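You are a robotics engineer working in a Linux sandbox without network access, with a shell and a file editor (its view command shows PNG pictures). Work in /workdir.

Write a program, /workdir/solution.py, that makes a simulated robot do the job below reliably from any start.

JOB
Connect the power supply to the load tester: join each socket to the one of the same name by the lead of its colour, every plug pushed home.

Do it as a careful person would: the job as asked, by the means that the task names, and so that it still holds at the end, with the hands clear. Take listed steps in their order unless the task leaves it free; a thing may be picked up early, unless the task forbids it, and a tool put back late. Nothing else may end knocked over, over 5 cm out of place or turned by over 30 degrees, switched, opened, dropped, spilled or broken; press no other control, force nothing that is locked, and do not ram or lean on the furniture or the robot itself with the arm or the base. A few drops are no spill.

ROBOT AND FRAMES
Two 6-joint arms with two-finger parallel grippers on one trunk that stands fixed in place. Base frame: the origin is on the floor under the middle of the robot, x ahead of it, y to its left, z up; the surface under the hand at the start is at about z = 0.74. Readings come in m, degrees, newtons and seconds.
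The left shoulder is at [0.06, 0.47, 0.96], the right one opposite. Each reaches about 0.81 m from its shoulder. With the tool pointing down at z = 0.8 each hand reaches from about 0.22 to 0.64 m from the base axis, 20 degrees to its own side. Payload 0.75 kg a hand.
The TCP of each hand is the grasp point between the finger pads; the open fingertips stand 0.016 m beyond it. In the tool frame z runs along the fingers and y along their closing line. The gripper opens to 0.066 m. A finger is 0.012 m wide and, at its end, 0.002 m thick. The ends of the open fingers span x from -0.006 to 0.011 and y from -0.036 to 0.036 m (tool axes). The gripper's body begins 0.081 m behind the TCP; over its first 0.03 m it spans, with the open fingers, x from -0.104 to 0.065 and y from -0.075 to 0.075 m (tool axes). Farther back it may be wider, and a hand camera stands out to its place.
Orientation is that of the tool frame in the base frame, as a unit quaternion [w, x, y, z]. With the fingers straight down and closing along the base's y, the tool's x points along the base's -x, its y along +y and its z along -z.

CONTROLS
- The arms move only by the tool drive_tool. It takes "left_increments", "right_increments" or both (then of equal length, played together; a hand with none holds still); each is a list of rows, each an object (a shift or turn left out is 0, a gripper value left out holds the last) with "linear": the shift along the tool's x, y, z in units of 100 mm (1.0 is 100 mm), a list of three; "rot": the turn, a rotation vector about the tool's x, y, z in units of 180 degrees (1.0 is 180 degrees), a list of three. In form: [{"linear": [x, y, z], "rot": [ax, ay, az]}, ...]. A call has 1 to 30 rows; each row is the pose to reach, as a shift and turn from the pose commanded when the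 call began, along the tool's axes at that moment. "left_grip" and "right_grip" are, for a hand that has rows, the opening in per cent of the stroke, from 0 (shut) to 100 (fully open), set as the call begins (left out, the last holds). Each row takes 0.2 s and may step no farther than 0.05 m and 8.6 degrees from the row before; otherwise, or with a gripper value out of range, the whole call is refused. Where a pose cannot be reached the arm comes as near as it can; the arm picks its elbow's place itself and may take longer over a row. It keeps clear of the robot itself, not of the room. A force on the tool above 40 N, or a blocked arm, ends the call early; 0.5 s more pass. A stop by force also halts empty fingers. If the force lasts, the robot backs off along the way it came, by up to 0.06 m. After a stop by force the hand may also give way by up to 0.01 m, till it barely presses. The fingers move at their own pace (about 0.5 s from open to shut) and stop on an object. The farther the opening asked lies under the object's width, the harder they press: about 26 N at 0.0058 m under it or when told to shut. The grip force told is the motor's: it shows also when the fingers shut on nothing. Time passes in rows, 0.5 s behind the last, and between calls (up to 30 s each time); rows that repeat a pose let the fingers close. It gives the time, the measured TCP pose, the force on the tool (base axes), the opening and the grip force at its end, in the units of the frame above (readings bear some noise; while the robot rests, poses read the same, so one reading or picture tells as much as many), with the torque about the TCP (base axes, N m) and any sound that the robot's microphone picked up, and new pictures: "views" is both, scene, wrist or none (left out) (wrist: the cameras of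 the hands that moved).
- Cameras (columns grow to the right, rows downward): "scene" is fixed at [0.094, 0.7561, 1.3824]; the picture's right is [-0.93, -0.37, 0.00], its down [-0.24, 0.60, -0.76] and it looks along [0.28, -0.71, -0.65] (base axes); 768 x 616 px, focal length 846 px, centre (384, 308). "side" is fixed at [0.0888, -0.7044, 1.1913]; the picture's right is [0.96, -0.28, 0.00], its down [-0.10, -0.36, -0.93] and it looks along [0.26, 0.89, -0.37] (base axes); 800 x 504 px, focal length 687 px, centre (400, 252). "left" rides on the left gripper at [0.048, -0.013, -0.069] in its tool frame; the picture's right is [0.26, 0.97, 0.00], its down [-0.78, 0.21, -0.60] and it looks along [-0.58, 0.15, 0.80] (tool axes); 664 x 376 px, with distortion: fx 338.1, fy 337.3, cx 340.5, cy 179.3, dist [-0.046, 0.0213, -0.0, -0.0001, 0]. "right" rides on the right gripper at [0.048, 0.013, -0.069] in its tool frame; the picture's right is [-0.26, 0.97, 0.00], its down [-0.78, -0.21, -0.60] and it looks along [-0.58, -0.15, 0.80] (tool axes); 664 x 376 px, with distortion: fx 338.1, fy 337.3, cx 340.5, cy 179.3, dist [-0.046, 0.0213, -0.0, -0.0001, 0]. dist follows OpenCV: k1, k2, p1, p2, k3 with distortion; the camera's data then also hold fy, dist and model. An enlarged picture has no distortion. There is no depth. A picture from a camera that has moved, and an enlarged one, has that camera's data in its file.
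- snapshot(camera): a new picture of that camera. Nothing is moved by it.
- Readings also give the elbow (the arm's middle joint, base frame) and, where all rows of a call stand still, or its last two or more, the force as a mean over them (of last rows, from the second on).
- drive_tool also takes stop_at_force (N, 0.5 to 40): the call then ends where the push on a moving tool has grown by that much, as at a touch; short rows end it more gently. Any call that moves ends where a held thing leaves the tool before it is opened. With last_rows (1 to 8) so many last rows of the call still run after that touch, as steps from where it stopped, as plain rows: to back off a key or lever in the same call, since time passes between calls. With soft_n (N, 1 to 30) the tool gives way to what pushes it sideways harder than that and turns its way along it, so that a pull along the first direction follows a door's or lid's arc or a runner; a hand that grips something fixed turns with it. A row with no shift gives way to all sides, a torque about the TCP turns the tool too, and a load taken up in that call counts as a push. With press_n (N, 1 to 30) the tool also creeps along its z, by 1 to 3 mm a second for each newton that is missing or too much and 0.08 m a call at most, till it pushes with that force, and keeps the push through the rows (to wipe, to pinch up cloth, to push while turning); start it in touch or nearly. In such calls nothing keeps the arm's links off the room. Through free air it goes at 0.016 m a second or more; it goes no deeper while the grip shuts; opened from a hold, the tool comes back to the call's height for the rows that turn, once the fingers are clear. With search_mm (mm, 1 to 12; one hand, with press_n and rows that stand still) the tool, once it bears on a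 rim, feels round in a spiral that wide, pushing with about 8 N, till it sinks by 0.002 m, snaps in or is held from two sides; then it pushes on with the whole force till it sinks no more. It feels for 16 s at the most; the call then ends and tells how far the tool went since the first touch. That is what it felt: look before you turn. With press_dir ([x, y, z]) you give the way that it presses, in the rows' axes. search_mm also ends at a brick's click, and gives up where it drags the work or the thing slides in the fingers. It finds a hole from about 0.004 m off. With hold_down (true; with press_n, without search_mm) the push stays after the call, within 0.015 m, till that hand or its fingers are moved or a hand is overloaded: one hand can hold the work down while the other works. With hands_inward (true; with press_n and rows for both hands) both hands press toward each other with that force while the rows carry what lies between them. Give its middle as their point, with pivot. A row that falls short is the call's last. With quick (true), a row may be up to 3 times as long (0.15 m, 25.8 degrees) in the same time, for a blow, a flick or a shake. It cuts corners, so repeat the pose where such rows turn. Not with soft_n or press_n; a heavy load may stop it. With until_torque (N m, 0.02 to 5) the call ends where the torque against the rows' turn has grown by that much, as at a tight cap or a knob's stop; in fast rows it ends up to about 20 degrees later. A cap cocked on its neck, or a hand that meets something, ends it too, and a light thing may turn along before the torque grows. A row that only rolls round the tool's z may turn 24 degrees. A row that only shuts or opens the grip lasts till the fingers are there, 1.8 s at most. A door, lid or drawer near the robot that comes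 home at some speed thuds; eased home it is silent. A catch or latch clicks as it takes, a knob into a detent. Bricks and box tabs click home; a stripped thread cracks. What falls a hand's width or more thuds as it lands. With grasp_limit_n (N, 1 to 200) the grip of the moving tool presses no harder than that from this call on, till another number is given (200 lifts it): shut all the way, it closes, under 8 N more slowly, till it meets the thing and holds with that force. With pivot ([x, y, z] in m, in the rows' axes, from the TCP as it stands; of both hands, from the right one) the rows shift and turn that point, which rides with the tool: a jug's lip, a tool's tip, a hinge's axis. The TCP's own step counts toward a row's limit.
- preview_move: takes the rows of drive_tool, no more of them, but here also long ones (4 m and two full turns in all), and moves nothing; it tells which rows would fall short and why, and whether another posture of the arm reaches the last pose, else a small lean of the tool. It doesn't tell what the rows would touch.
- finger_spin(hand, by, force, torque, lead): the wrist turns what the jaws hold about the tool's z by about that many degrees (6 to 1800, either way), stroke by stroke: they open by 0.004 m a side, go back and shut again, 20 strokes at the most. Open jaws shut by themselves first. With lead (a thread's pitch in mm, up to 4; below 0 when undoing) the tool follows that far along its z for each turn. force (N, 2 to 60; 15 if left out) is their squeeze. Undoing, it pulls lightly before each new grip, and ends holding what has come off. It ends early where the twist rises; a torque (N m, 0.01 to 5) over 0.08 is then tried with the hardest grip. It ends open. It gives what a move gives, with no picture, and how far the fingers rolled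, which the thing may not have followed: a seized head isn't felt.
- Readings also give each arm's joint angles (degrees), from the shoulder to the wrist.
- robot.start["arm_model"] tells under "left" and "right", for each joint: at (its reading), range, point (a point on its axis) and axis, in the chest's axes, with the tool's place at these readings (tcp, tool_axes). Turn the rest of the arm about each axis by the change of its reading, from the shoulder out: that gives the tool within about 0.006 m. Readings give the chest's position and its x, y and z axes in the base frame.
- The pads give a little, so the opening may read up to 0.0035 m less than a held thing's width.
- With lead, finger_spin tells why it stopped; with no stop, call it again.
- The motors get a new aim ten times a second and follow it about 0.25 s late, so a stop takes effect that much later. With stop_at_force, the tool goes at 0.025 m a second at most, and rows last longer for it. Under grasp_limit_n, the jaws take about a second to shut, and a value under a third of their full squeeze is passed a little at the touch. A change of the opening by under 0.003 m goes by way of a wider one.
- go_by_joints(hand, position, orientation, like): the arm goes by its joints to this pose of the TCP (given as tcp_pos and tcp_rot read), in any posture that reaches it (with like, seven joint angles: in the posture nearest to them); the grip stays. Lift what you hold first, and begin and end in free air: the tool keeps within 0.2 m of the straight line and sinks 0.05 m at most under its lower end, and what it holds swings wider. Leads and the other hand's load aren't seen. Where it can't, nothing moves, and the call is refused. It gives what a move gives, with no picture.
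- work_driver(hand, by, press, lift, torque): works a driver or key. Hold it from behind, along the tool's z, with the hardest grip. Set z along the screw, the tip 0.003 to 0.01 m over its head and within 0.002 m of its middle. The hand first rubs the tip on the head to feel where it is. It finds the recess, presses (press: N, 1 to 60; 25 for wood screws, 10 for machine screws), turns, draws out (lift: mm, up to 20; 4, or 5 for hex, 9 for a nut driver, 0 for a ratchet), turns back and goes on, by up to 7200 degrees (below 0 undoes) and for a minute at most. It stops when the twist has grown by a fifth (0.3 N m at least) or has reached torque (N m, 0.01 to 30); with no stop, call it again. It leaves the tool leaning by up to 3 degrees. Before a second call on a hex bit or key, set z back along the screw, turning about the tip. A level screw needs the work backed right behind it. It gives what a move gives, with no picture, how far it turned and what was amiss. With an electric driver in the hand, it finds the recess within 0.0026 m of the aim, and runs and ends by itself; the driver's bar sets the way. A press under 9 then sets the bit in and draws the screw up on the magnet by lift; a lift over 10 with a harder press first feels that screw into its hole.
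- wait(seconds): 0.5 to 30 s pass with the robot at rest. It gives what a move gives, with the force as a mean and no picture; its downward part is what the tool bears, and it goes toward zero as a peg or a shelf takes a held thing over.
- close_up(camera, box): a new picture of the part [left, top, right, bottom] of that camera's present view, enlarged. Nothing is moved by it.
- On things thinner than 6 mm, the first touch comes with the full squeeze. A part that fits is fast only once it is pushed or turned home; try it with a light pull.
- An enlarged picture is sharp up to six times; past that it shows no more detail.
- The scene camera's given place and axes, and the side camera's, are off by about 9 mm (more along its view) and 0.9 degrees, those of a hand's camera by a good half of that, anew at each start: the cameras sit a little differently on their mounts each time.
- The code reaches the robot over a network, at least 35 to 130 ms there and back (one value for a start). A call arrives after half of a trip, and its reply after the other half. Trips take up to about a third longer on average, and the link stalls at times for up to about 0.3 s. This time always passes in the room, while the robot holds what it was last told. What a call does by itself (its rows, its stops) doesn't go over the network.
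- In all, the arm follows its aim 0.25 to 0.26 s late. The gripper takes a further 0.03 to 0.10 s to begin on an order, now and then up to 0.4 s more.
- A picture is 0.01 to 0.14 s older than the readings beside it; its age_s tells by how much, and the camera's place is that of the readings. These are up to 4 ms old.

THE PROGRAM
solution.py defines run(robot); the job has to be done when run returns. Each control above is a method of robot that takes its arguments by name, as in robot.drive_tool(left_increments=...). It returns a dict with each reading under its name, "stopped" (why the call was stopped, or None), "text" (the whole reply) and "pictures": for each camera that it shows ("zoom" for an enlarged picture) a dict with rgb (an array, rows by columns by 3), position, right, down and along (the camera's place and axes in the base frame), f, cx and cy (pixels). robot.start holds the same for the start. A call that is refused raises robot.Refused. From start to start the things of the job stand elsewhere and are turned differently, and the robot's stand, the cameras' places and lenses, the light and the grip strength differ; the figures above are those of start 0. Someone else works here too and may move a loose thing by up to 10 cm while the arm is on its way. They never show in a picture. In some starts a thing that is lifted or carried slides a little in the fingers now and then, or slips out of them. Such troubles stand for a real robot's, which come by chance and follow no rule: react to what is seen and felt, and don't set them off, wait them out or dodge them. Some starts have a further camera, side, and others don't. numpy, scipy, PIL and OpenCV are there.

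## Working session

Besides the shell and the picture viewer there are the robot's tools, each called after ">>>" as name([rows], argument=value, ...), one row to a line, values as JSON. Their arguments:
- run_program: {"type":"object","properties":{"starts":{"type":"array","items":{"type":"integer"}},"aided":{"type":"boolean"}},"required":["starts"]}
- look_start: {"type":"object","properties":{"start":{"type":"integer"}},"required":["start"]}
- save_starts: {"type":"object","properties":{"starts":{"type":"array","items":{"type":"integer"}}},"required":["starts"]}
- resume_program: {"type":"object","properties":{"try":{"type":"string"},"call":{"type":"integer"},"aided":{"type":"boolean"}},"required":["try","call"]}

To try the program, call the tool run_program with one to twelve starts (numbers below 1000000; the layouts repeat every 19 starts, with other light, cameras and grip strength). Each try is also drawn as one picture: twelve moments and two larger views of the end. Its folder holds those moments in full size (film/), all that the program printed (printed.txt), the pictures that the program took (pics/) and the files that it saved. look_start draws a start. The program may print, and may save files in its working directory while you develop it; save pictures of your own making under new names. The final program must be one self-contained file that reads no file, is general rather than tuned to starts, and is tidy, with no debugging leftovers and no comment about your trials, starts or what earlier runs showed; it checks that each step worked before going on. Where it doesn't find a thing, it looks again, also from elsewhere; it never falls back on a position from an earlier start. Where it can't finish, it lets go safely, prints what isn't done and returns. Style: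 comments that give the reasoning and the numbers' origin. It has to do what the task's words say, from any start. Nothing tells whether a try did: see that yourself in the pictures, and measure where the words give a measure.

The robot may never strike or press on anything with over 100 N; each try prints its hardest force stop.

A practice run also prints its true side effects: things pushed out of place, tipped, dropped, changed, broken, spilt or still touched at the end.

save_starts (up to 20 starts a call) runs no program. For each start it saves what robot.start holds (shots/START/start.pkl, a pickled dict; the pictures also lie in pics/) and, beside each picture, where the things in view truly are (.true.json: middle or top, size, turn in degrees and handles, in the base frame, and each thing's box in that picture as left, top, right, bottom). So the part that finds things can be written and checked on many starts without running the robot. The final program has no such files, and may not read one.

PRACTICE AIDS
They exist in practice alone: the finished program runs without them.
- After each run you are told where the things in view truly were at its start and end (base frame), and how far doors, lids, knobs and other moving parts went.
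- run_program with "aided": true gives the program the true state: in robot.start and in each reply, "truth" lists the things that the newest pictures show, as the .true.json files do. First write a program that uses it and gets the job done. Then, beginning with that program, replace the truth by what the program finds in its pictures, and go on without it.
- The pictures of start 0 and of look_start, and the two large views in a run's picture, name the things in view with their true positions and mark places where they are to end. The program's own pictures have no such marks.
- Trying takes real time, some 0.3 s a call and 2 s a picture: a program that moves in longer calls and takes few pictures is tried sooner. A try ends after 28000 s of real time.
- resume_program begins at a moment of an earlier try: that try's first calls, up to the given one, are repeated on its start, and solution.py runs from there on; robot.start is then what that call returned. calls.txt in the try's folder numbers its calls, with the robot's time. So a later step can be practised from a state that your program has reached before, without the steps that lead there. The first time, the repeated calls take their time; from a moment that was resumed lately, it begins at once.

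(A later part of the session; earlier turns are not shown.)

```bash
cd /workdir; ls; ls dev; wc -l dev/p*.py dev/rec.py; cat dev/build.sh
```

```text
__pycache__
dev
dev_015
dev_016
pics
runs
shots
solution.py
start0
v
base.py
build.sh
ch.py
dist.py
e1.py
e10.py
e11.py
e12.py
e13.py
e2.py
e20.py
e3.py
e4.py
e5.py
e6.py
e7.py
e8.py
e9.py
ed.py
f.sh
holds.py
lib.py
mont.py
old_p2.py
old_p4.py
old_p5.py
old_p6.py
old_panelfit.py
p1.py
p2.py
p3.py
p4.py
p5.py
p6.py
p7.py
p8.py
pic.py
rec.py
replay.py
rp.py
starts.json
t1.py
t10.py
t11.py
t12.py
t13.py
t14.py
t15.py
t16.py
t17.py
t18.py
t2.py
t20.py
t21.py
t22.py
t23.py
t24.py
t25.py
t26.py
t27.py
t28.py
t29.py
t3.py
t30.py
t31.py
t32.py
t33.py
t4.py
t5.py
t6.py
t7.py
t8.py
t9.py
tr.py
vis0.py
   149 dev/p1.py
   363 dev/p2.py
    72 dev/p3.py
   384 dev/p4.py
   148 dev/p5.py
   328 dev/p6.py
   390 dev/p7.py
   225 dev/p8.py
     8 dev/pic.py
   111 dev/rec.py
  2178 total
#!/bin/bash
# build.sh [experiment]: the parts, an experiment's run() if given, and the recorder
cd /workdir; cat dev/p[0-9]*.py ${1:+dev/$1.py} dev/rec.py > solution.py; python3 -m py_compile solution.py && wc -l solution.py
```

```bash
cd /workdir; cat dev/p6.py
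```

```text
# ---------------------------------------------------------------- taking hold
# Costs count in units of the bother of moving one lead aside.

HOPELESS = 10.0
RIDING = 4.0    # the cost of lifting a lead while another lies on it
DRAGGING = 3.0  # the cost of moving a lead by only one of its loose ends
PLAY_ROOM = 9 * MM  # by which the fingers open wider than what they close on


def stances(leans, rolls, reversals=(0,)):
    """Ways to set the hand on a lead as (cost, stance), the most natural first. A stance is the
    lean along the lead, the roll about it and the half turn that faces the hand the other way."""
    return sorted((0.08 * ((lean - 22) / 14) ** 2 + 0.012 * abs(roll) + 0.15 * reverse / 180, (lean, roll, reverse))
                  for lean, roll, reverse in itertools.product(leans, rolls, reversals))


# To plug in, the fingers' front must clear the panel and the rear camera the table.
TO_PLUG = stances((12, 18, 24, 30, 35), (0, -6, 6))
TO_SHIFT = stances((-12, 0, 12, 24, 35), (0, -6, 6), (0, 180))
ON_CABLE = stances((-12, 6, 22), (0, -12, 12, -24, 24, -35, 35), (0, 180))


class Station:
    """A place to hold a lead. T is where the fingertips go, with x towards the nearer plug's
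    nose; `plug` is that plug's pose from there, with the cable between them straight."""

    def __init__(self, lead, end, T, plug, width, cost):
        self.colour, self.end, self.T, self.plug = lead.colour, end, T, pose(np.array(plug) * MM)
        self.width, self.on_plug, self.cost = width, width > 2 * RADIUS, cost

    def settled(self, stance):
        """Closing on a plug takes the roll out: it lies flat against the fingers."""
        return (stance[0], 0, stance[2]) if self.on_plug else stance

    @functools.lru_cache(None)
    def ringed(self, loop):
        return loop.inside(self.T[:3, 3]) > 0

    @functools.lru_cache(None)
    def crowding(self, other):
        """The cost of another lead's nearness. The fingers thicken upwards by 0.42 mm a mm."""
        beads = place(inverse(self.T), other.beads)
        over = beads[:, 2] + RADIUS
        out = np.abs(beads[:, :2]) - (6 * MM, (self.width + PLAY_ROOM) / 2 + 2.6 * MM)
        beside = norm(np.maximum(out, 0)) + np.minimum(out.max(1), 0) - RADIUS - 0.42 * np.maximum(over, 0)
        room = np.where(over > -1.5 * MM, beside, 1.0).min() - other.blur
        return 2.5 * np.clip((2 * MM - room) / (7 * MM), 0, 1) ** 2


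@functools.lru_cache(None)
def stations(lead, end):
    """Low on the plug's rear half, which alone is firm enough to plug in; high on it, above
    any cable alongside; and on the cable, with the tips right down at the table."""
    found = [Station(lead, end, lead.plugs[end] @ pose((-2 * MM, 0, up * MM)), (2, 0, -up), WIDTH[lead.colour] * MM,
                     cost if lead.found[end] else HOPELESS) for up, cost in ((-2, 0.0), (1.6, 0.4))]
    cable = lead.cable[::1 - 2 * end]
    for k in range(3, 16, 4):
        way = cable[k - 2] - cable[k + 2]
        T = pose((*cable[k, :2], TABLE), turned(np.arctan2(way[1], way[0])))
        found.append(Station(lead, end, T, ((TAIL + ARC[k]) / MM, 0, 6.5), 2 * RADIUS, 0.1 + 3 * ARC[k]))
    return found


def hand_in(stance):
    """The tool's pose in a Station's frame."""
    lean, roll, reverse = np.array(stance) * DEG
    R = turned(reverse, 0, roll) @ tool_axes(lean)
    return pose(-R @ TIP, R)


class Hold:
    """One arm's way of holding one end of a lead."""

    def __init__(self, arm, station, stance):
        self.arm, self.station, self.colour, self.end = arm, station, station.colour, station.end
        self.T, self.hand = station.T, hand_in(stance)
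        self.grip = inverse(hand_in(station.settled(stance))) @ station.plug  # the plug's pose in the tool frame
        self.opening = station.width + PLAY_ROOM
        self.stance = stance  # dev

    def backed(self, distance):
        """The tool's pose, drawn back along the fingers from the grasp."""
        return self.T @ self.hand @ pose((0, 0, -distance))

    def carrying(self, plug):
        """The tool's pose that has the plug at this pose."""
        return plug @ inverse(self.grip)

    @property
    def plug(self):
        return self.arm.tool @ self.grip


def cramp(arm, bench, T, opening):
    """The cost of a tool pose for being near a joint's end, a box or the robot's deck."""
    q = arm.joints_for(T)
    margin = -1 if q is None else arm.chain.margin(q)
    if margin < 1 * DEG:
        return HOPELESS
    points = hand_points(round(opening, 3))
    room = min(bench.room(place(T, points)), (place(T, points)[:, 2] - TABLE).min() + 14 * MM)
    for tool in (T, arm.chain.forward(q)):
        X = place(tool, points)
        room = min(room, np.maximum(X[:, 0] - DECK_X, X[:, 2] - DECK_Z).min() + 1 * MM)
    if room < 1 * MM:
        return HOPELESS
    return 0.4 * max(1 - margin / (9 * DEG), 0) + max(1 - room / (8 * MM), 0) ** 2


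@functools.lru_cache(None)
def bump(spot, other):
    """The cost of another lead where one is laid down. It should lie flat, off the plugs and
    the loops, with room for the fingers to let go. On a landing a plug may stray by a centimetre."""
    cost = sum(0.5 * stations(spot, end)[0].crowding(other) for end in spot.ends)
    if len(spot.ends) == 1:
        axis = place(spot.plugs[spot.ends[0]], [(x, 0, 0) for x in (-TAIL, 0, NOSE)])
        gap = other.tree.query(axis[:, :2])[0].min() - WIDTH[spot.colour] / 2 * MM
        return cost + 0.8 * np.clip((22 * MM - gap) / (15 * MM), 0, 1)
    crossings = other.crossings(spot)
    return cost + (0.2 if other.ends else 0.6) * (len(crossings) > 0) + 0.8 * (crossings >= len(ARC)).any()


def cheapest(options):
    return min(options, key=lambda option: option[0])


# ---------------------------------------------------------------- the plan

# A plug in the supply's upper row bars the fingers from the two sockets below it.
AFTER = {'orange': (), 'blue': (), 'red': (), 'yellow': ('orange', 'blue'), 'green': ('blue', 'red')}


class Planner:
    """Chooses the next lead to plug in, or to lay aside so that the others can be. A pile is a
    tuple of loose Leads from the bottom up; loops are the Leads that are plugged in. A plan is a
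    list of steps, each a colour and the spot to lay that lead in, or None to plug it in.
    An option is a cost with the arm, the Station and the stance for a Hold."""

    def __init__(self, arms, bench):
        self.arms, self.bench = arms, bench
        self.loops = {colour: Lead(colour, [bench.home(colour, end) for end in (0, 1)], ends=(), blur=4 * MM)
                      for colour in COLOURS}
        self.misses = []                     # (colour, place) of each hold that has failed
        self.shifts = collections.Counter()  # how often each lead has been laid aside
        self.plan, self.dice = [], random.Random(0)

    @functools.lru_cache(None)
    def tightness(self, arm, station, stance):
        """The cost of the hand's pose at a station, and on the way to it and back."""
        T = station.T @ hand_in(stance)
        cost = cramp(arm, self.bench, T, station.width + PLAY_ROOM)
        return cost if cost >= HOPELESS else cost + cramp(arm, self.bench, T @ pose((0, 0, -0.04)), station.width + PLAY_ROOM)

    @functools.lru_cache(None)
    def option(self, arm, station, goal=None, firm=False):
        """The cheapest option at a station that also lets the arm bring that to the station
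        `goal`. A firm one will do for plugging in."""
        best = np.inf, None
        for cost, stance in TO_PLUG if firm else TO_SHIFT if station.on_plug else ON_CABLE:
            if cost >= best[0]:
                break
            cost += self.tightness(arm, station, stance)
            if goal and cost < min(best[0], HOPELESS):
                cost += self.tightness(arm, goal, station.settled(stance))
            best = cheapest([best, (cost, stance)])
        return best[0], arm, station, best[1]

    def snag(self, station, others):
        """A station's own cost, and what other leads and earlier misses add to it. One miss
        may be chance; several at one place are not."""
        misses = sum(colour == station.colour and math.dist(point, station.T[:3, 3]) < 15 * MM for colour, point in self.misses)
        return station.cost + 0.25 * misses ** 2 + sum(map(station.crowding, others))

    @functools.lru_cache(None)
    def plugger(self, colour, end):
        """The arm that plugs this end in: its own side's, unless the socket is too far for it."""
        home = stations(self.loops[colour], end)[0]
        return min(self.arms, key=lambda arm: 0.7 * (arm is not self.arms[end]) + self.option(arm, home, home, True)[0])

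    def handed_over(self, lead, end):
        """Whether an end is first laid down for the other arm, while that one plugs its own in."""
        return len(lead.ends) == 2 and self.plugger(lead.colour, end) is not self.arms[end]

    def firm_hold(self, lead, end, others=()):
        """The option for plugging an end in, by the arm that has to do so."""
        station, home = stations(lead, end)[0], stations(self.loops[lead.colour], end)[0]
        cost, *way = self.option(self.plugger(lead.colour, end), station, home, True)
        return cost + self.snag(station, others), *way

    def loose_hold(self, lead, end, arm, others, spot):
        """The cheapest option that will do to move an end to a spot. A hand that comes down
        inside a loop can't take the lead out from under it."""
        best = (np.inf,)
        for station, goal in zip(stations(lead, end), stations(spot, end)):
            if station.cost < best[0]:
                snag = self.snag(station, others) + DRAGGING * any(station.ringed(other) for other in others if not other.ends)
                if snag < best[0]:
                    cost, *way = self.option(arm, station, goal)
                    best = cheapest([best, (snag + cost, *way)])
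        return best

    def shift_holds(self, lead, others, spot):
        """The options for laying a lead in a spot: a single end is for either arm, and of two
        ends the dearer is left to drag if it costs more than that."""
        if len(lead.ends) == 1:
            return [cheapest(self.loose_hold(lead, *lead.ends, arm, others, spot) for arm in self.arms)]
        options = [self.loose_hold(lead, end, arm, others, spot) for end, arm in enumerate(self.arms)]
        return options if max(option[0] for option in options) < DRAGGING else [cheapest(options)]

    def plug_holds(self, lead, others):
        """The options for plugging a lead in, and the (cost, Lead) of the landing if it needs one."""
        options, landing = [], (0.0, None)
        for end in lead.ends:
            if self.handed_over(lead, end):
                landing = cheapest((cost + self.snag(stations(spot, end)[0], ()) + self.uneven(spot, others), spot)
                                   for spot, cost in self.landings(lead.colour, end).items())
                options.append(self.loose_hold(lead, end, self.arms[end], others, landing[1]))
            else:
                options.append(self.firm_hold(lead, end, others))
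        return options, landing

    @functools.lru_cache(None)
    def landings(self, colour, end):
        """Where a loose end can be laid while the other is plugged in, as Leads with their costs.
        The springy cable stays put only in the shape that a push on its tip alone would give it,
        Euler's elastica, and only if that bends by about a right angle."""
        root, side, length, found = self.bench.home(colour, 1 - end), 1 - 2 * end, CABLE + TAIL, {}
        for bend in np.arange(85, 116, 5) * DEG:
            m = np.sin(bend / 2) ** 2
            tip = place(root, (-TAIL - length * (2 * ellipe(m) / ellipk(m) - 1), side * length * 2 * np.sqrt(m) / ellipk(m), 0))
            plug = pose((*tip[:2], LYING), turned(side * (np.pi - bend)))
            spot = Lead(colour, [plug, root][::side], ends=(end,), blur=6 * MM)
            station, home = stations(spot, end)[0], stations(self.loops[colour], end)[0]
            found[spot] = self.option(self.plugger(colour, end), station, home, True)[0] + 0.2 * ((bend / DEG - 100) / 15) ** 2
        return found

    @functools.lru_cache(None)
    def spots(self, colour, ends):
        """Where a lead may be laid: on a landing, if one end is in, else in a straight lane. The
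        gripper's rail, 75 mm to either side, has to clear the deck. The table ends about 5 cm
        beyond the tester, so no plug is laid farther than 3 cm beyond that."""
        if len(ends) == 1:
            return list(self.landings(colour, *ends))
        corner = self.bench.boxes['tester'][1, 3] - BOXES['tester'][1] / 2 * MM
        lanes = itertools.product(np.arange(DECK_X + 0.082, self.bench.wall - 0.06, 0.012), (-0.025, 0.005, 0.035, 0.07))
        return [Lead(colour, straight(x, corner + beyond + CABLE / 2 + TAIL), blur=3 * MM) for x, beyond in lanes]

    def uneven(self, spot, others):
        return sum(bump(spot, other) for other in others)

    @functools.lru_cache(None)
    def trapped(self, lead, loop):
        """The cost of getting a lead out from under a loop: more where that passes low over it,
        near the panels, and most where it rings a plug in."""
        crossings = lead.beads[lead.crossings(loop)]
        ringed = sum(np.clip(loop.inside(T[:3, 3]) / 0.015 + 1, 0, 1) for T in lead.plugs)
        return 3.0 * ringed + 0.25 * (len(crossings) > 0) + 0.7 * (crossings[:, 0] > self.bench.wall - 0.06).any()

    def outcome(self, pile, loops, colour, spot):
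        """A step's cost, and the pile and the loops after it. A lead that has been begun is
        finished before the next is laid over it, and one that lies on a lifted lead rides along."""
        k = next((k for k, lead in enumerate(pile) if lead.colour == colour), None)
        if k is None or spot and spot.ends != pile[k].ends:
            return np.inf, pile, loops
        lead, rest = pile[k], pile[:k] + pile[k + 1:]
        cost = sum(RIDING for other in pile[k + 1:] if len(lead.crossings(other)))
        cost += sum(self.trapped(lead, loop) for loop in loops if len(lead.ends) == 2)
        if spot:
            options = self.shift_holds(lead, rest + loops, spot)
            cost += 1 + 0.5 * self.shifts[colour] + DRAGGING * (len(lead.ends) - len(options)) + self.uneven(spot, rest + loops)
            return cost + sum(option[0] for option in options), rest + (spot,), loops
        plugged = {loop.colour for loop in loops}
        if len(lead.ends) == 2 and (not plugged.issuperset(AFTER[colour]) or any(len(other.ends) == 1 for other in rest)):
            return np.inf, pile, loops
        options, landing = self.plug_holds(lead, rest + loops)
        more = tuple(self.loops[c] for c in COLOURS if c in plugged or c == colour)
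        return cost + landing[0] + sum(option[0] for option in options), rest, more

    def varied(self, plan, pile):
        """A plan with one random change: a step moved, or a shift added, dropped or sent elsewhere."""
        plan, dice = list(plan), self.dice
        k, lead, luck = dice.randrange(len(plan)), dice.choice(pile), dice.random()
        colour, spot = plan[k]
        if luck < 0.25 or not spot and luck < 0.6:
            plan.insert(dice.randrange(len(plan)), plan.pop(k))
        elif not spot:
            plan.insert(dice.randint(0, k), (lead.colour, dice.choice(self.spots(lead.colour, lead.ends))))
        elif luck < 0.4:
            del plan[k]
        else:
            plan[k] = colour, dice.choice(self.spots(colour, spot.ends))
        return plan

    def next_step(self, pile, loops):
        """The first step of the cheapest plan that simulated annealing finds, or None. It sets
        out from the last plan, so that the steps don't go round in circles."""
        outcome = functools.lru_cache(None)(self.outcome)

        def price(plan, limit=np.inf):
            total, state = 0.0, (pile, loops)
            for step in plan:
                cost, *state = outcome(*state, *step)
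                total += cost
                if total >= limit:
                    return np.inf
            return total

        there = {lead.colour for lead in pile + loops}
        plain = [(lead.colour, None) for lead in sorted(pile, key=lambda lead: (len(lead.ends), COLOURS.index(lead.colour)))
                 if there.issuperset(AFTER[lead.colour])]
        if not plain:
            return None
        best = cheapest((price(plan), plan) for plan in (plain, self.plan, self.plan[1:]) if set(plain) <= set(plan))
        fruitless = 0
        while fruitless < min(best[0] / 3, 4):
            cost, plan = before = best
            for heat in np.geomspace(1.2, 0.05, 4000):
                other = self.varied(plan, pile)
                new = price(other, cost + heat * self.dice.expovariate(1))
                if new < np.inf:
                    cost, plan = new, other
                    best = cheapest([best, (cost, plan)])
            fruitless = fruitless + 1 if best[0] > before[0] - 0.1 else 0
        self.plan = best[1]
        self.last = best  # dev
        return self.plan[0]
```

```bash
cd /workdir; cat dev/p8.py; cat dev/rec.py
```

```text
# ---------------------------------------------------------------- the job

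CARRY = 0.06  # the height for moving a lead over the others: its middle sags by up to 4 cm
SLACK = 8 * MM  # by which a carried lead's plugs are kept closer than its length
LOW, TAUT = 0.02, 3 * MM  # the same two for a lead that runs under a loop: a lying plug is 13 mm high
SEATED = 1.9 * MM  # a plug that is home measures up to 1.5 mm out, one before its latch 4 mm


class Job:
    """Looks, plans and does one step at a time. A setback only leads to the next look."""

    def __init__(self, robot):
        self.rig = Rig(robot)
        self.arms, self.bench = self.rig.arms, Bench(self.rig.arms)
        self.eyes = Eyes(self.rig, self.bench)
        self.hands = Hands(self.rig, self.bench, self.eyes)
        self.planner = None
        self.lead, self.others, self.loops = None, (), ()  # the lead in hand, all the rest, and those plugged in
        self.doubted = set()                 # plugs whose pushing was cut short, or that may have come out
        self.proud = {}                      # how far the plugs stand out that may not be home
        self.pushes = collections.Counter()  # how often each of them has been pushed again

    def step(self):
        """Do the next thing. Tells whether the job is done."""
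        bench = self.bench
        if not self.planner:
            self.eyes.calibrate()
            self.planner = Planner(self.arms, bench)
        self.loops = tuple(self.planner.loops[colour] for colour in COLOURS if not bench.open_ends(colour))
        if 'pop' in self.rig.heard:
            self.rig.heard.remove('pop')
            self.doubted |= bench.plugged
        if self.doubted:
            self.verify(self.doubted)
            return False
        if len(self.loops) == len(COLOURS):
            return self.verify(set(bench.plugged))
        pile = self.eyes.survey()
        note_survey(self, pile)  # dev
        step = self.planner.next_step(pile, self.loops)
        if not step:
            raise Setback('a lead is nowhere to be seen')
        self.lead, spot = next(lead for lead in pile if lead.colour == step[0]), step[1]
        self.others = tuple(lead for lead in pile if lead is not self.lead) + self.loops
        note_plan(self, spot)  # dev
        if spot:
            self.shift(spot)
        else:
            self.connect()
        return False

    def take(self, options):
        """Take the lead by these options and lift it just clear of the others. Gives the
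        loops that it has still to be drawn out from under."""
        holds = [Hold(*option[1:]) for option in options]
        print('TAKE', *[f"{h.arm.hand} {o[0]:.2f} {'plug' if h.station.on_plug else 'cable'} {h.station.plug[:3, 3] / MM} {h.stance}" for o, h in zip(options, holds)], file=LOG)  # dev
        if max(option[0] for option in options) >= HOPELESS:
            raise Setback(f'there is no way to take hold of the {self.lead.colour} lead')
        # Noted as misses beforehand, since any step from here on may fail.
        self.planner.misses += [(hold.colour, hold.T[:3, 3]) for hold in holds]
        self.hands.take(holds)
        self.hands.carry(lifted(self.hands.plugs(), LOW, TAUT), pace=8)
        del self.planner.misses[-len(holds):]
        above = self.eyes.pile[self.eyes.pile.index(self.lead):]
        self.eyes.lifted = [lead for lead in above if len(lead.crossings(self.lead))]
        if len(self.lead.ends) == 1 or any(hold.station.ringed(loop) for hold in holds for loop in self.loops):
            return []
        return [loop for loop in self.loops if len(self.lead.crossings(loop))]

    def draw_out(self, loops):
        """Draw the lead towards the robot, low and taut, till it is out from under these loops.
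        Lifted sooner, it would lever their plugs askew in the sockets."""
        x = max(min(loop.cable[:, 0].min() for loop in loops) - 0.02, DECK_X + 0.085)
        plugs = self.hands.plugs()
        there = straight(x, np.mean([T[1, 3] for T in plugs]), LYING + LOW, TAUT)
        self.hands.carry(there if len(self.hands.holds) == 2 else [shifted(T, (x - T[0, 3], 0, 0)) for T in plugs], pace=10)

    def lift(self, height):
        """The held plugs' poses, raised to this height."""
        return [shifted(T, max(height - T[2, 3], 0) * UP) for T in lifted(self.hands.plugs(), 0, SLACK - TAUT)]

    def shift(self, spot):
        """Lay the lead in another place; with one hand, if the other can't get at its end."""
        options = self.planner.shift_holds(self.lead, self.others, spot)
        self.planner.shifts[self.lead.colour] += 1
        loops = self.take(options)
        if any(len(spot.crossings(loop)) for loop in loops):
            self.hands.carry(lifted(spot.plugs, LOW, TAUT), pace=10)
        else:
            if loops:
                self.draw_out(loops)
            self.hands.carry(self.lift(LYING + CARRY), pace=12)
            self.hands.carry(lifted(spot.plugs, CARRY, SLACK))
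        self.hands.lay_down(spot)

    def present(self, landing):
        """Bring the held plugs, high over the loops, before their sockets; or one over its landing."""
        colour, over, there = self.lead.colour, [], []
        for end in (0, 1):
            laid = self.planner.handed_over(self.lead, end)
            T = landing.plugs[end] if laid else self.bench.home(colour, end, 0.035)
            over.append(shifted(T, (TABLE + OVER - T[2, 3]) * UP))
            there.append(shifted(T, CARRY * UP) if laid else self.bench.home(colour, end, 0.022))
        self.hands.carry(self.lift(TABLE + OVER), pace=12)
        self.hands.carry(over)
        self.hands.carry(there, pace=15)

    def connect(self):
        """Take the loose ends and plug them in, one after the other. Where the tester's socket is
        too far for the right arm, that lays its end down within the left arm's reach."""
        options, (_, landing) = self.planner.plug_holds(self.lead, self.others)
        loops = self.take(options)
        if loops:
            self.draw_out(loops)
        self.present(landing)
        for hold in self.hands.holds:
            if not self.planner.handed_over(self.lead, hold.end):
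                self.plug_in(hold)
        if landing:
            self.hands.lay_down(landing)

    def plug_in(self, hold):
        self.doubted = {(hold.colour, hold.end)}
        self.hands.plug_in(hold)
        self.doubted = set()

    def verify(self, plugs):
        """Look at these plugs' sockets, and tell whether there was nothing to mend. A plug that sits
        there but hasn't snapped or stands out is pushed again. One that did snap but doesn't show
        may only be hidden: it counts as out once it is seen on the table."""
        bench, gaps = self.bench, self.eyes.inspect(plugs)
        print('GAPS', {f'{plug[0][0]}{plug[1]}': round(float(gap / MM), 1) for plug, gap in sorted(gaps.items())}, file=LOG)  # dev
        unseen = plugs & bench.plugged - set(gaps)
        views = self.eyes.overview(0) if unseen else []
        out = {plug for plug in unseen if any(self.eyes.plugs_in(view, plug[0]) for view in views)}
        self.proud = {plug: gap for plug, gap in gaps.items() if gap > SEATED or plug not in bench.plugged}
        bench.plugged, self.doubted = bench.plugged - out | set(gaps), set()
        again = [plug for plug in self.proud if self.pushes[plug] < 2]
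        for plug in again:
            self.reseat(*plug)
        return not (out or again)

    def reseat(self, colour, end):
        """Take a plug where it stands out of its socket, if the fingers fit there, and push it home."""
        bench, plug = self.bench, (colour, end)
        self.pushes[plug] += 1
        plugs = [bench.home(colour, k) @ pose((-self.proud[plug] * (k == end), 0, 0)) for k in (0, 1)]
        others = [loop for loop in self.planner.loops.values() if loop.colour != colour and (loop.colour, end) in bench.plugged]
        cost, *way = self.planner.firm_hold(Lead(colour, plugs), end, others)
        hold = Hold(*way)
        print('RESEAT', plug, round(self.proud[plug] / MM, 1), cost, file=LOG)  # dev
        if cost < 2.5:
            # Plugs that are home are masked in the pictures, and this one has to show.
            bench.plugged.remove(plug)
            try:
                self.hands.take([hold])
            finally:
                bench.plugged.add(plug)
            self.hands.push_home(hold)

    def refuge(self):
        """The nearest good place to lay down the lead in hand."""
        planner, colour = self.planner, self.lead.colour
        ends = self.bench.open_ends(colour)
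        spots = planner.spots(colour, ends) + [self.lead] * (ends == self.lead.ends)
        return min(spots, key=lambda spot: planner.uneven(spot, self.others) + sum(
            cramp(hold.arm, self.bench, hold.carrying(spot.plugs[hold.end]), hold.opening)
            + 8 * norm(hold.plug[:3, 3] - spot.plugs[hold.end][:3, 3]) for hold in self.hands.holds))

    def unload(self):
        """Put down what the hands still hold."""
        hands = self.hands
        for hold in hands.holds:
            # A plug that has slid may still hang in the fingers by its boot or cable.
            hold.station = copy.copy(hold.station)
            hold.station.width = hold.arm.opening
        loose = [hold for hold in hands.holds if hold.arm.opening < 1.5 * MM or hold.plug[2, 3] < LYING + 15 * MM
                 or (hold.colour, hold.end) in self.bench.plugged]
        if loose:
            hands.let_go(loose)
        if not hands.holds:
            return
        spot, plugs = self.refuge(), hands.plugs()
        if any(norm((hold.plug - spot.plugs[hold.end])[:2, 3]) > 0.02 for hold in hands.holds):
            # Straight back first, in case a nose is in its socket.
            back = [T @ pose((-0.02 * (T[0, 0] > 0.8), 0, 0)) for T in plugs]
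            hands.carry(back, pace=4, touching=True)
            hands.carry([shifted(T, max(LYING + CARRY - T[2, 3], 0) * UP) for T in back], lifted(spot.plugs, CARRY, SLACK))
        hands.lay_down(spot)

    def recover(self):
        """Get the hands free. The robot may report a slip a move late, hence the repeats."""
        for _ in range(3):
            try:
                return self.unload()
            except Setback as setback:
                print(f'While letting go: {setback}.')
        for hold in self.hands.holds:
            with contextlib.suppress(Setback):
                self.rig.drive({hold.arm: shifted(hold.arm.tool, (LYING + 0.01 - hold.plug[2, 3]) * UP)}, 8, touching=True)
            with contextlib.suppress(Setback):
                self.hands.let_go([hold])


def run(robot):
    job = Job(robot)
    if 'RESUME' in globals(): job = restore(RESUME, robot)  # dev
    # Five leads, a few laid aside and a few handed over take a dozen steps; the rest is for setbacks.
    for count in range(STEPS):
        try:
            checkpoint(job)  # dev
            if job.step():
                break
        except Setback as setback:
            print('SETBACK', setback, file=LOG); note_setback(job)  # dev
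            print(f'Setback: {setback}.')
            job.recover()
    with contextlib.suppress(Setback):
        job.rig.travel({arm: job.bench.aside(arm) if job.planner else arm.raised(arm.tool) for arm in job.arms})
    missing = [f'{colour} at the {box}' for colour in COLOURS for end, box in enumerate(BOXES)
               if (colour, end) not in job.bench.plugged - set(job.proud)]
    print('Not pushed home: ' + ', '.join(missing) if missing else 'All ten plugs are home.')
    note_end(job)  # dev


import io, pickle, traceback, time, os
LOG = io.StringIO()
SHOWN = collections.deque(maxlen=None if 'REPLAY' in globals() else 2)
U = np.r_[[MM] * 3, [DEG] * 3]
np.set_printoptions(precision=1, suppress=True, linewidth=220)
STORY, SEEN = [], []


class Recorder:
    def __init__(self, robot):
        self.robot, self.start, self.Refused = robot, robot.start, robot.Refused
        self.calls = [('start', {}, self.slim(robot.start))]
        self.waited, self.t0 = 0.0, time.time()
        self.truth = None

    def slim(self, reply):
        out = dict(reply)
        out['pictures'] = {k: {a: b for a, b in p.items() if a != 'rgb'} for k, p in (reply.get('pictures') or {}).items()}
        return out

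    def __getattr__(self, name):
        def call(**kw):
            t = time.time()
            try:
                reply = getattr(self.robot, name)(**kw)
            except self.Refused as e:
                self.calls.append((name, pickle.loads(pickle.dumps(kw)), str(e)))
                print(f'#{len(self.calls) - 1} {name} REFUSED {e}'[:300], file=LOG)
                raise
            t = time.time() - t
            self.waited += t
            self.calls.append((name, pickle.loads(pickle.dumps(kw)), self.slim(reply)))
            extra = [f'{k}: {v}'[:200] for k, v in reply.items() if isinstance(v, str) and k != 'text' and not k.startswith('stopped in')]
            print(f"#{len(self.calls) - 1} t={reply.get('time_s')} {name[:5]}", *([list(reply['pictures'])] if reply.get('pictures') else []), *extra, file=LOG)
            return reply
        return call


class _Saver(pickle.Pickler):
    def persistent_id(self, obj):
        if isinstance(obj, type) and globals().get(obj.__name__) is obj and obj.__module__ == __name__:
            return obj.__name__
        if isinstance(obj, Recorder):
            return '*robot'


def checkpoint(job, tag=''):
    if 'REPLAY' not in globals():
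        job.eyes.chart = None
        with open(f'cp_{len(job.rig.robot.calls) - 1:03d}{tag}.pkl', 'wb') as f:
            _Saver(f).dump(job)
        open('log.txt', 'w').write(LOG.getvalue())


def restore(path, robot):
    class Loader(pickle.Unpickler):
        def persistent_load(self, name):
            return robot if name == '*robot' else globals()[name]
    return Loader(open(path, 'rb')).load()


def note_survey(job, pile):
    job.pile = pile
    for lead in pile:
        print('LEAD', lead.colour, lead.found, *(np.r_[T[:3, 3] / MM, Rotation.from_matrix(T[:3, :3]).as_euler('ZYX', True)] for T in lead.plugs), file=LOG)


def note_plan(job, spot):
    n, ch = len(job.rig.robot.calls) - 1, job.eyes.chart
    word = job.lead.colour[0] + '+' * (len(job.lead.ends) == 1) + '>' * bool(spot)
    STORY.append(f'{word}@{n}')
    cost, plan = job.planner.last
    print('PLAN', word, round(float(cost), 2), ' '.join(s[0][0] + ('>' if s[1] else '') for s in plan), spot and spot.plugs[0][:2, 3] / MM, file=LOG)
    if 'REPLAY' in globals():
        return
    im = cv2.resize(np.uint8(ch.rgb)[::-1, ::-1, ::-1], None, fx=1.3, fy=1.3); h, w = im.shape[:2]
    px = lambda p: np.int32(np.c_[w - ((p[:, 1] - ch.corner[1]) / ch.CELL + 0.5) * 1.3, h - ((p[:, 0] - ch.corner[0]) / ch.CELL + 0.5) * 1.3] * 8)
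    for l in job.pile:
        cv2.polylines(im, [px(l.cable)], False, (255, 255, 255), 1, cv2.LINE_AA, 3)
        for T, f in zip(l.plugs, l.found):
            cv2.polylines(im, [px(place(T, np.array([(-13, -1, 0), (22, -1, 0), (22, 1, 0), (-13, 1, 0)]) * MM * (1, WIDTH[l.colour] / 2, 1)))], True, (255, 255, 0) if f else (255, 0, 255), 1, cv2.LINE_AA, 3)
    if spot: cv2.polylines(im, [px(spot.cable)], False, (255, 0, 255), 1, cv2.LINE_AA, 3)
    cv2.putText(im, f'#{n} {word}', (5, 18), 0, 0.6, (0, 255, 255), 2)
    cv2.imwrite(f'chart_{n:03d}.jpg', im)


def note_setback(job):
    STORY.append(f'!{len(job.rig.robot.calls) - 1}')


def note_end(job):
    print(' '.join(STORY), 't', job.rig.reply['time_s'])


STEPS = 24
_run = run


def run(robot):
    rec = Recorder(robot)
    try:
        _run(rec)
    except Exception:
        print(' '.join(STORY), traceback.format_exc()[-1200:])
    finally:
        print(f'real {time.time() - rec.t0:.0f}s, in calls {rec.waited:.0f}s, calls {len(rec.calls)}', file=LOG)
        if 'REPLAY' not in globals():
            pickle.dump(rec.calls, open('calls.pkl', 'wb'))
            open('log.txt', 'w').write(LOG.getvalue())
```

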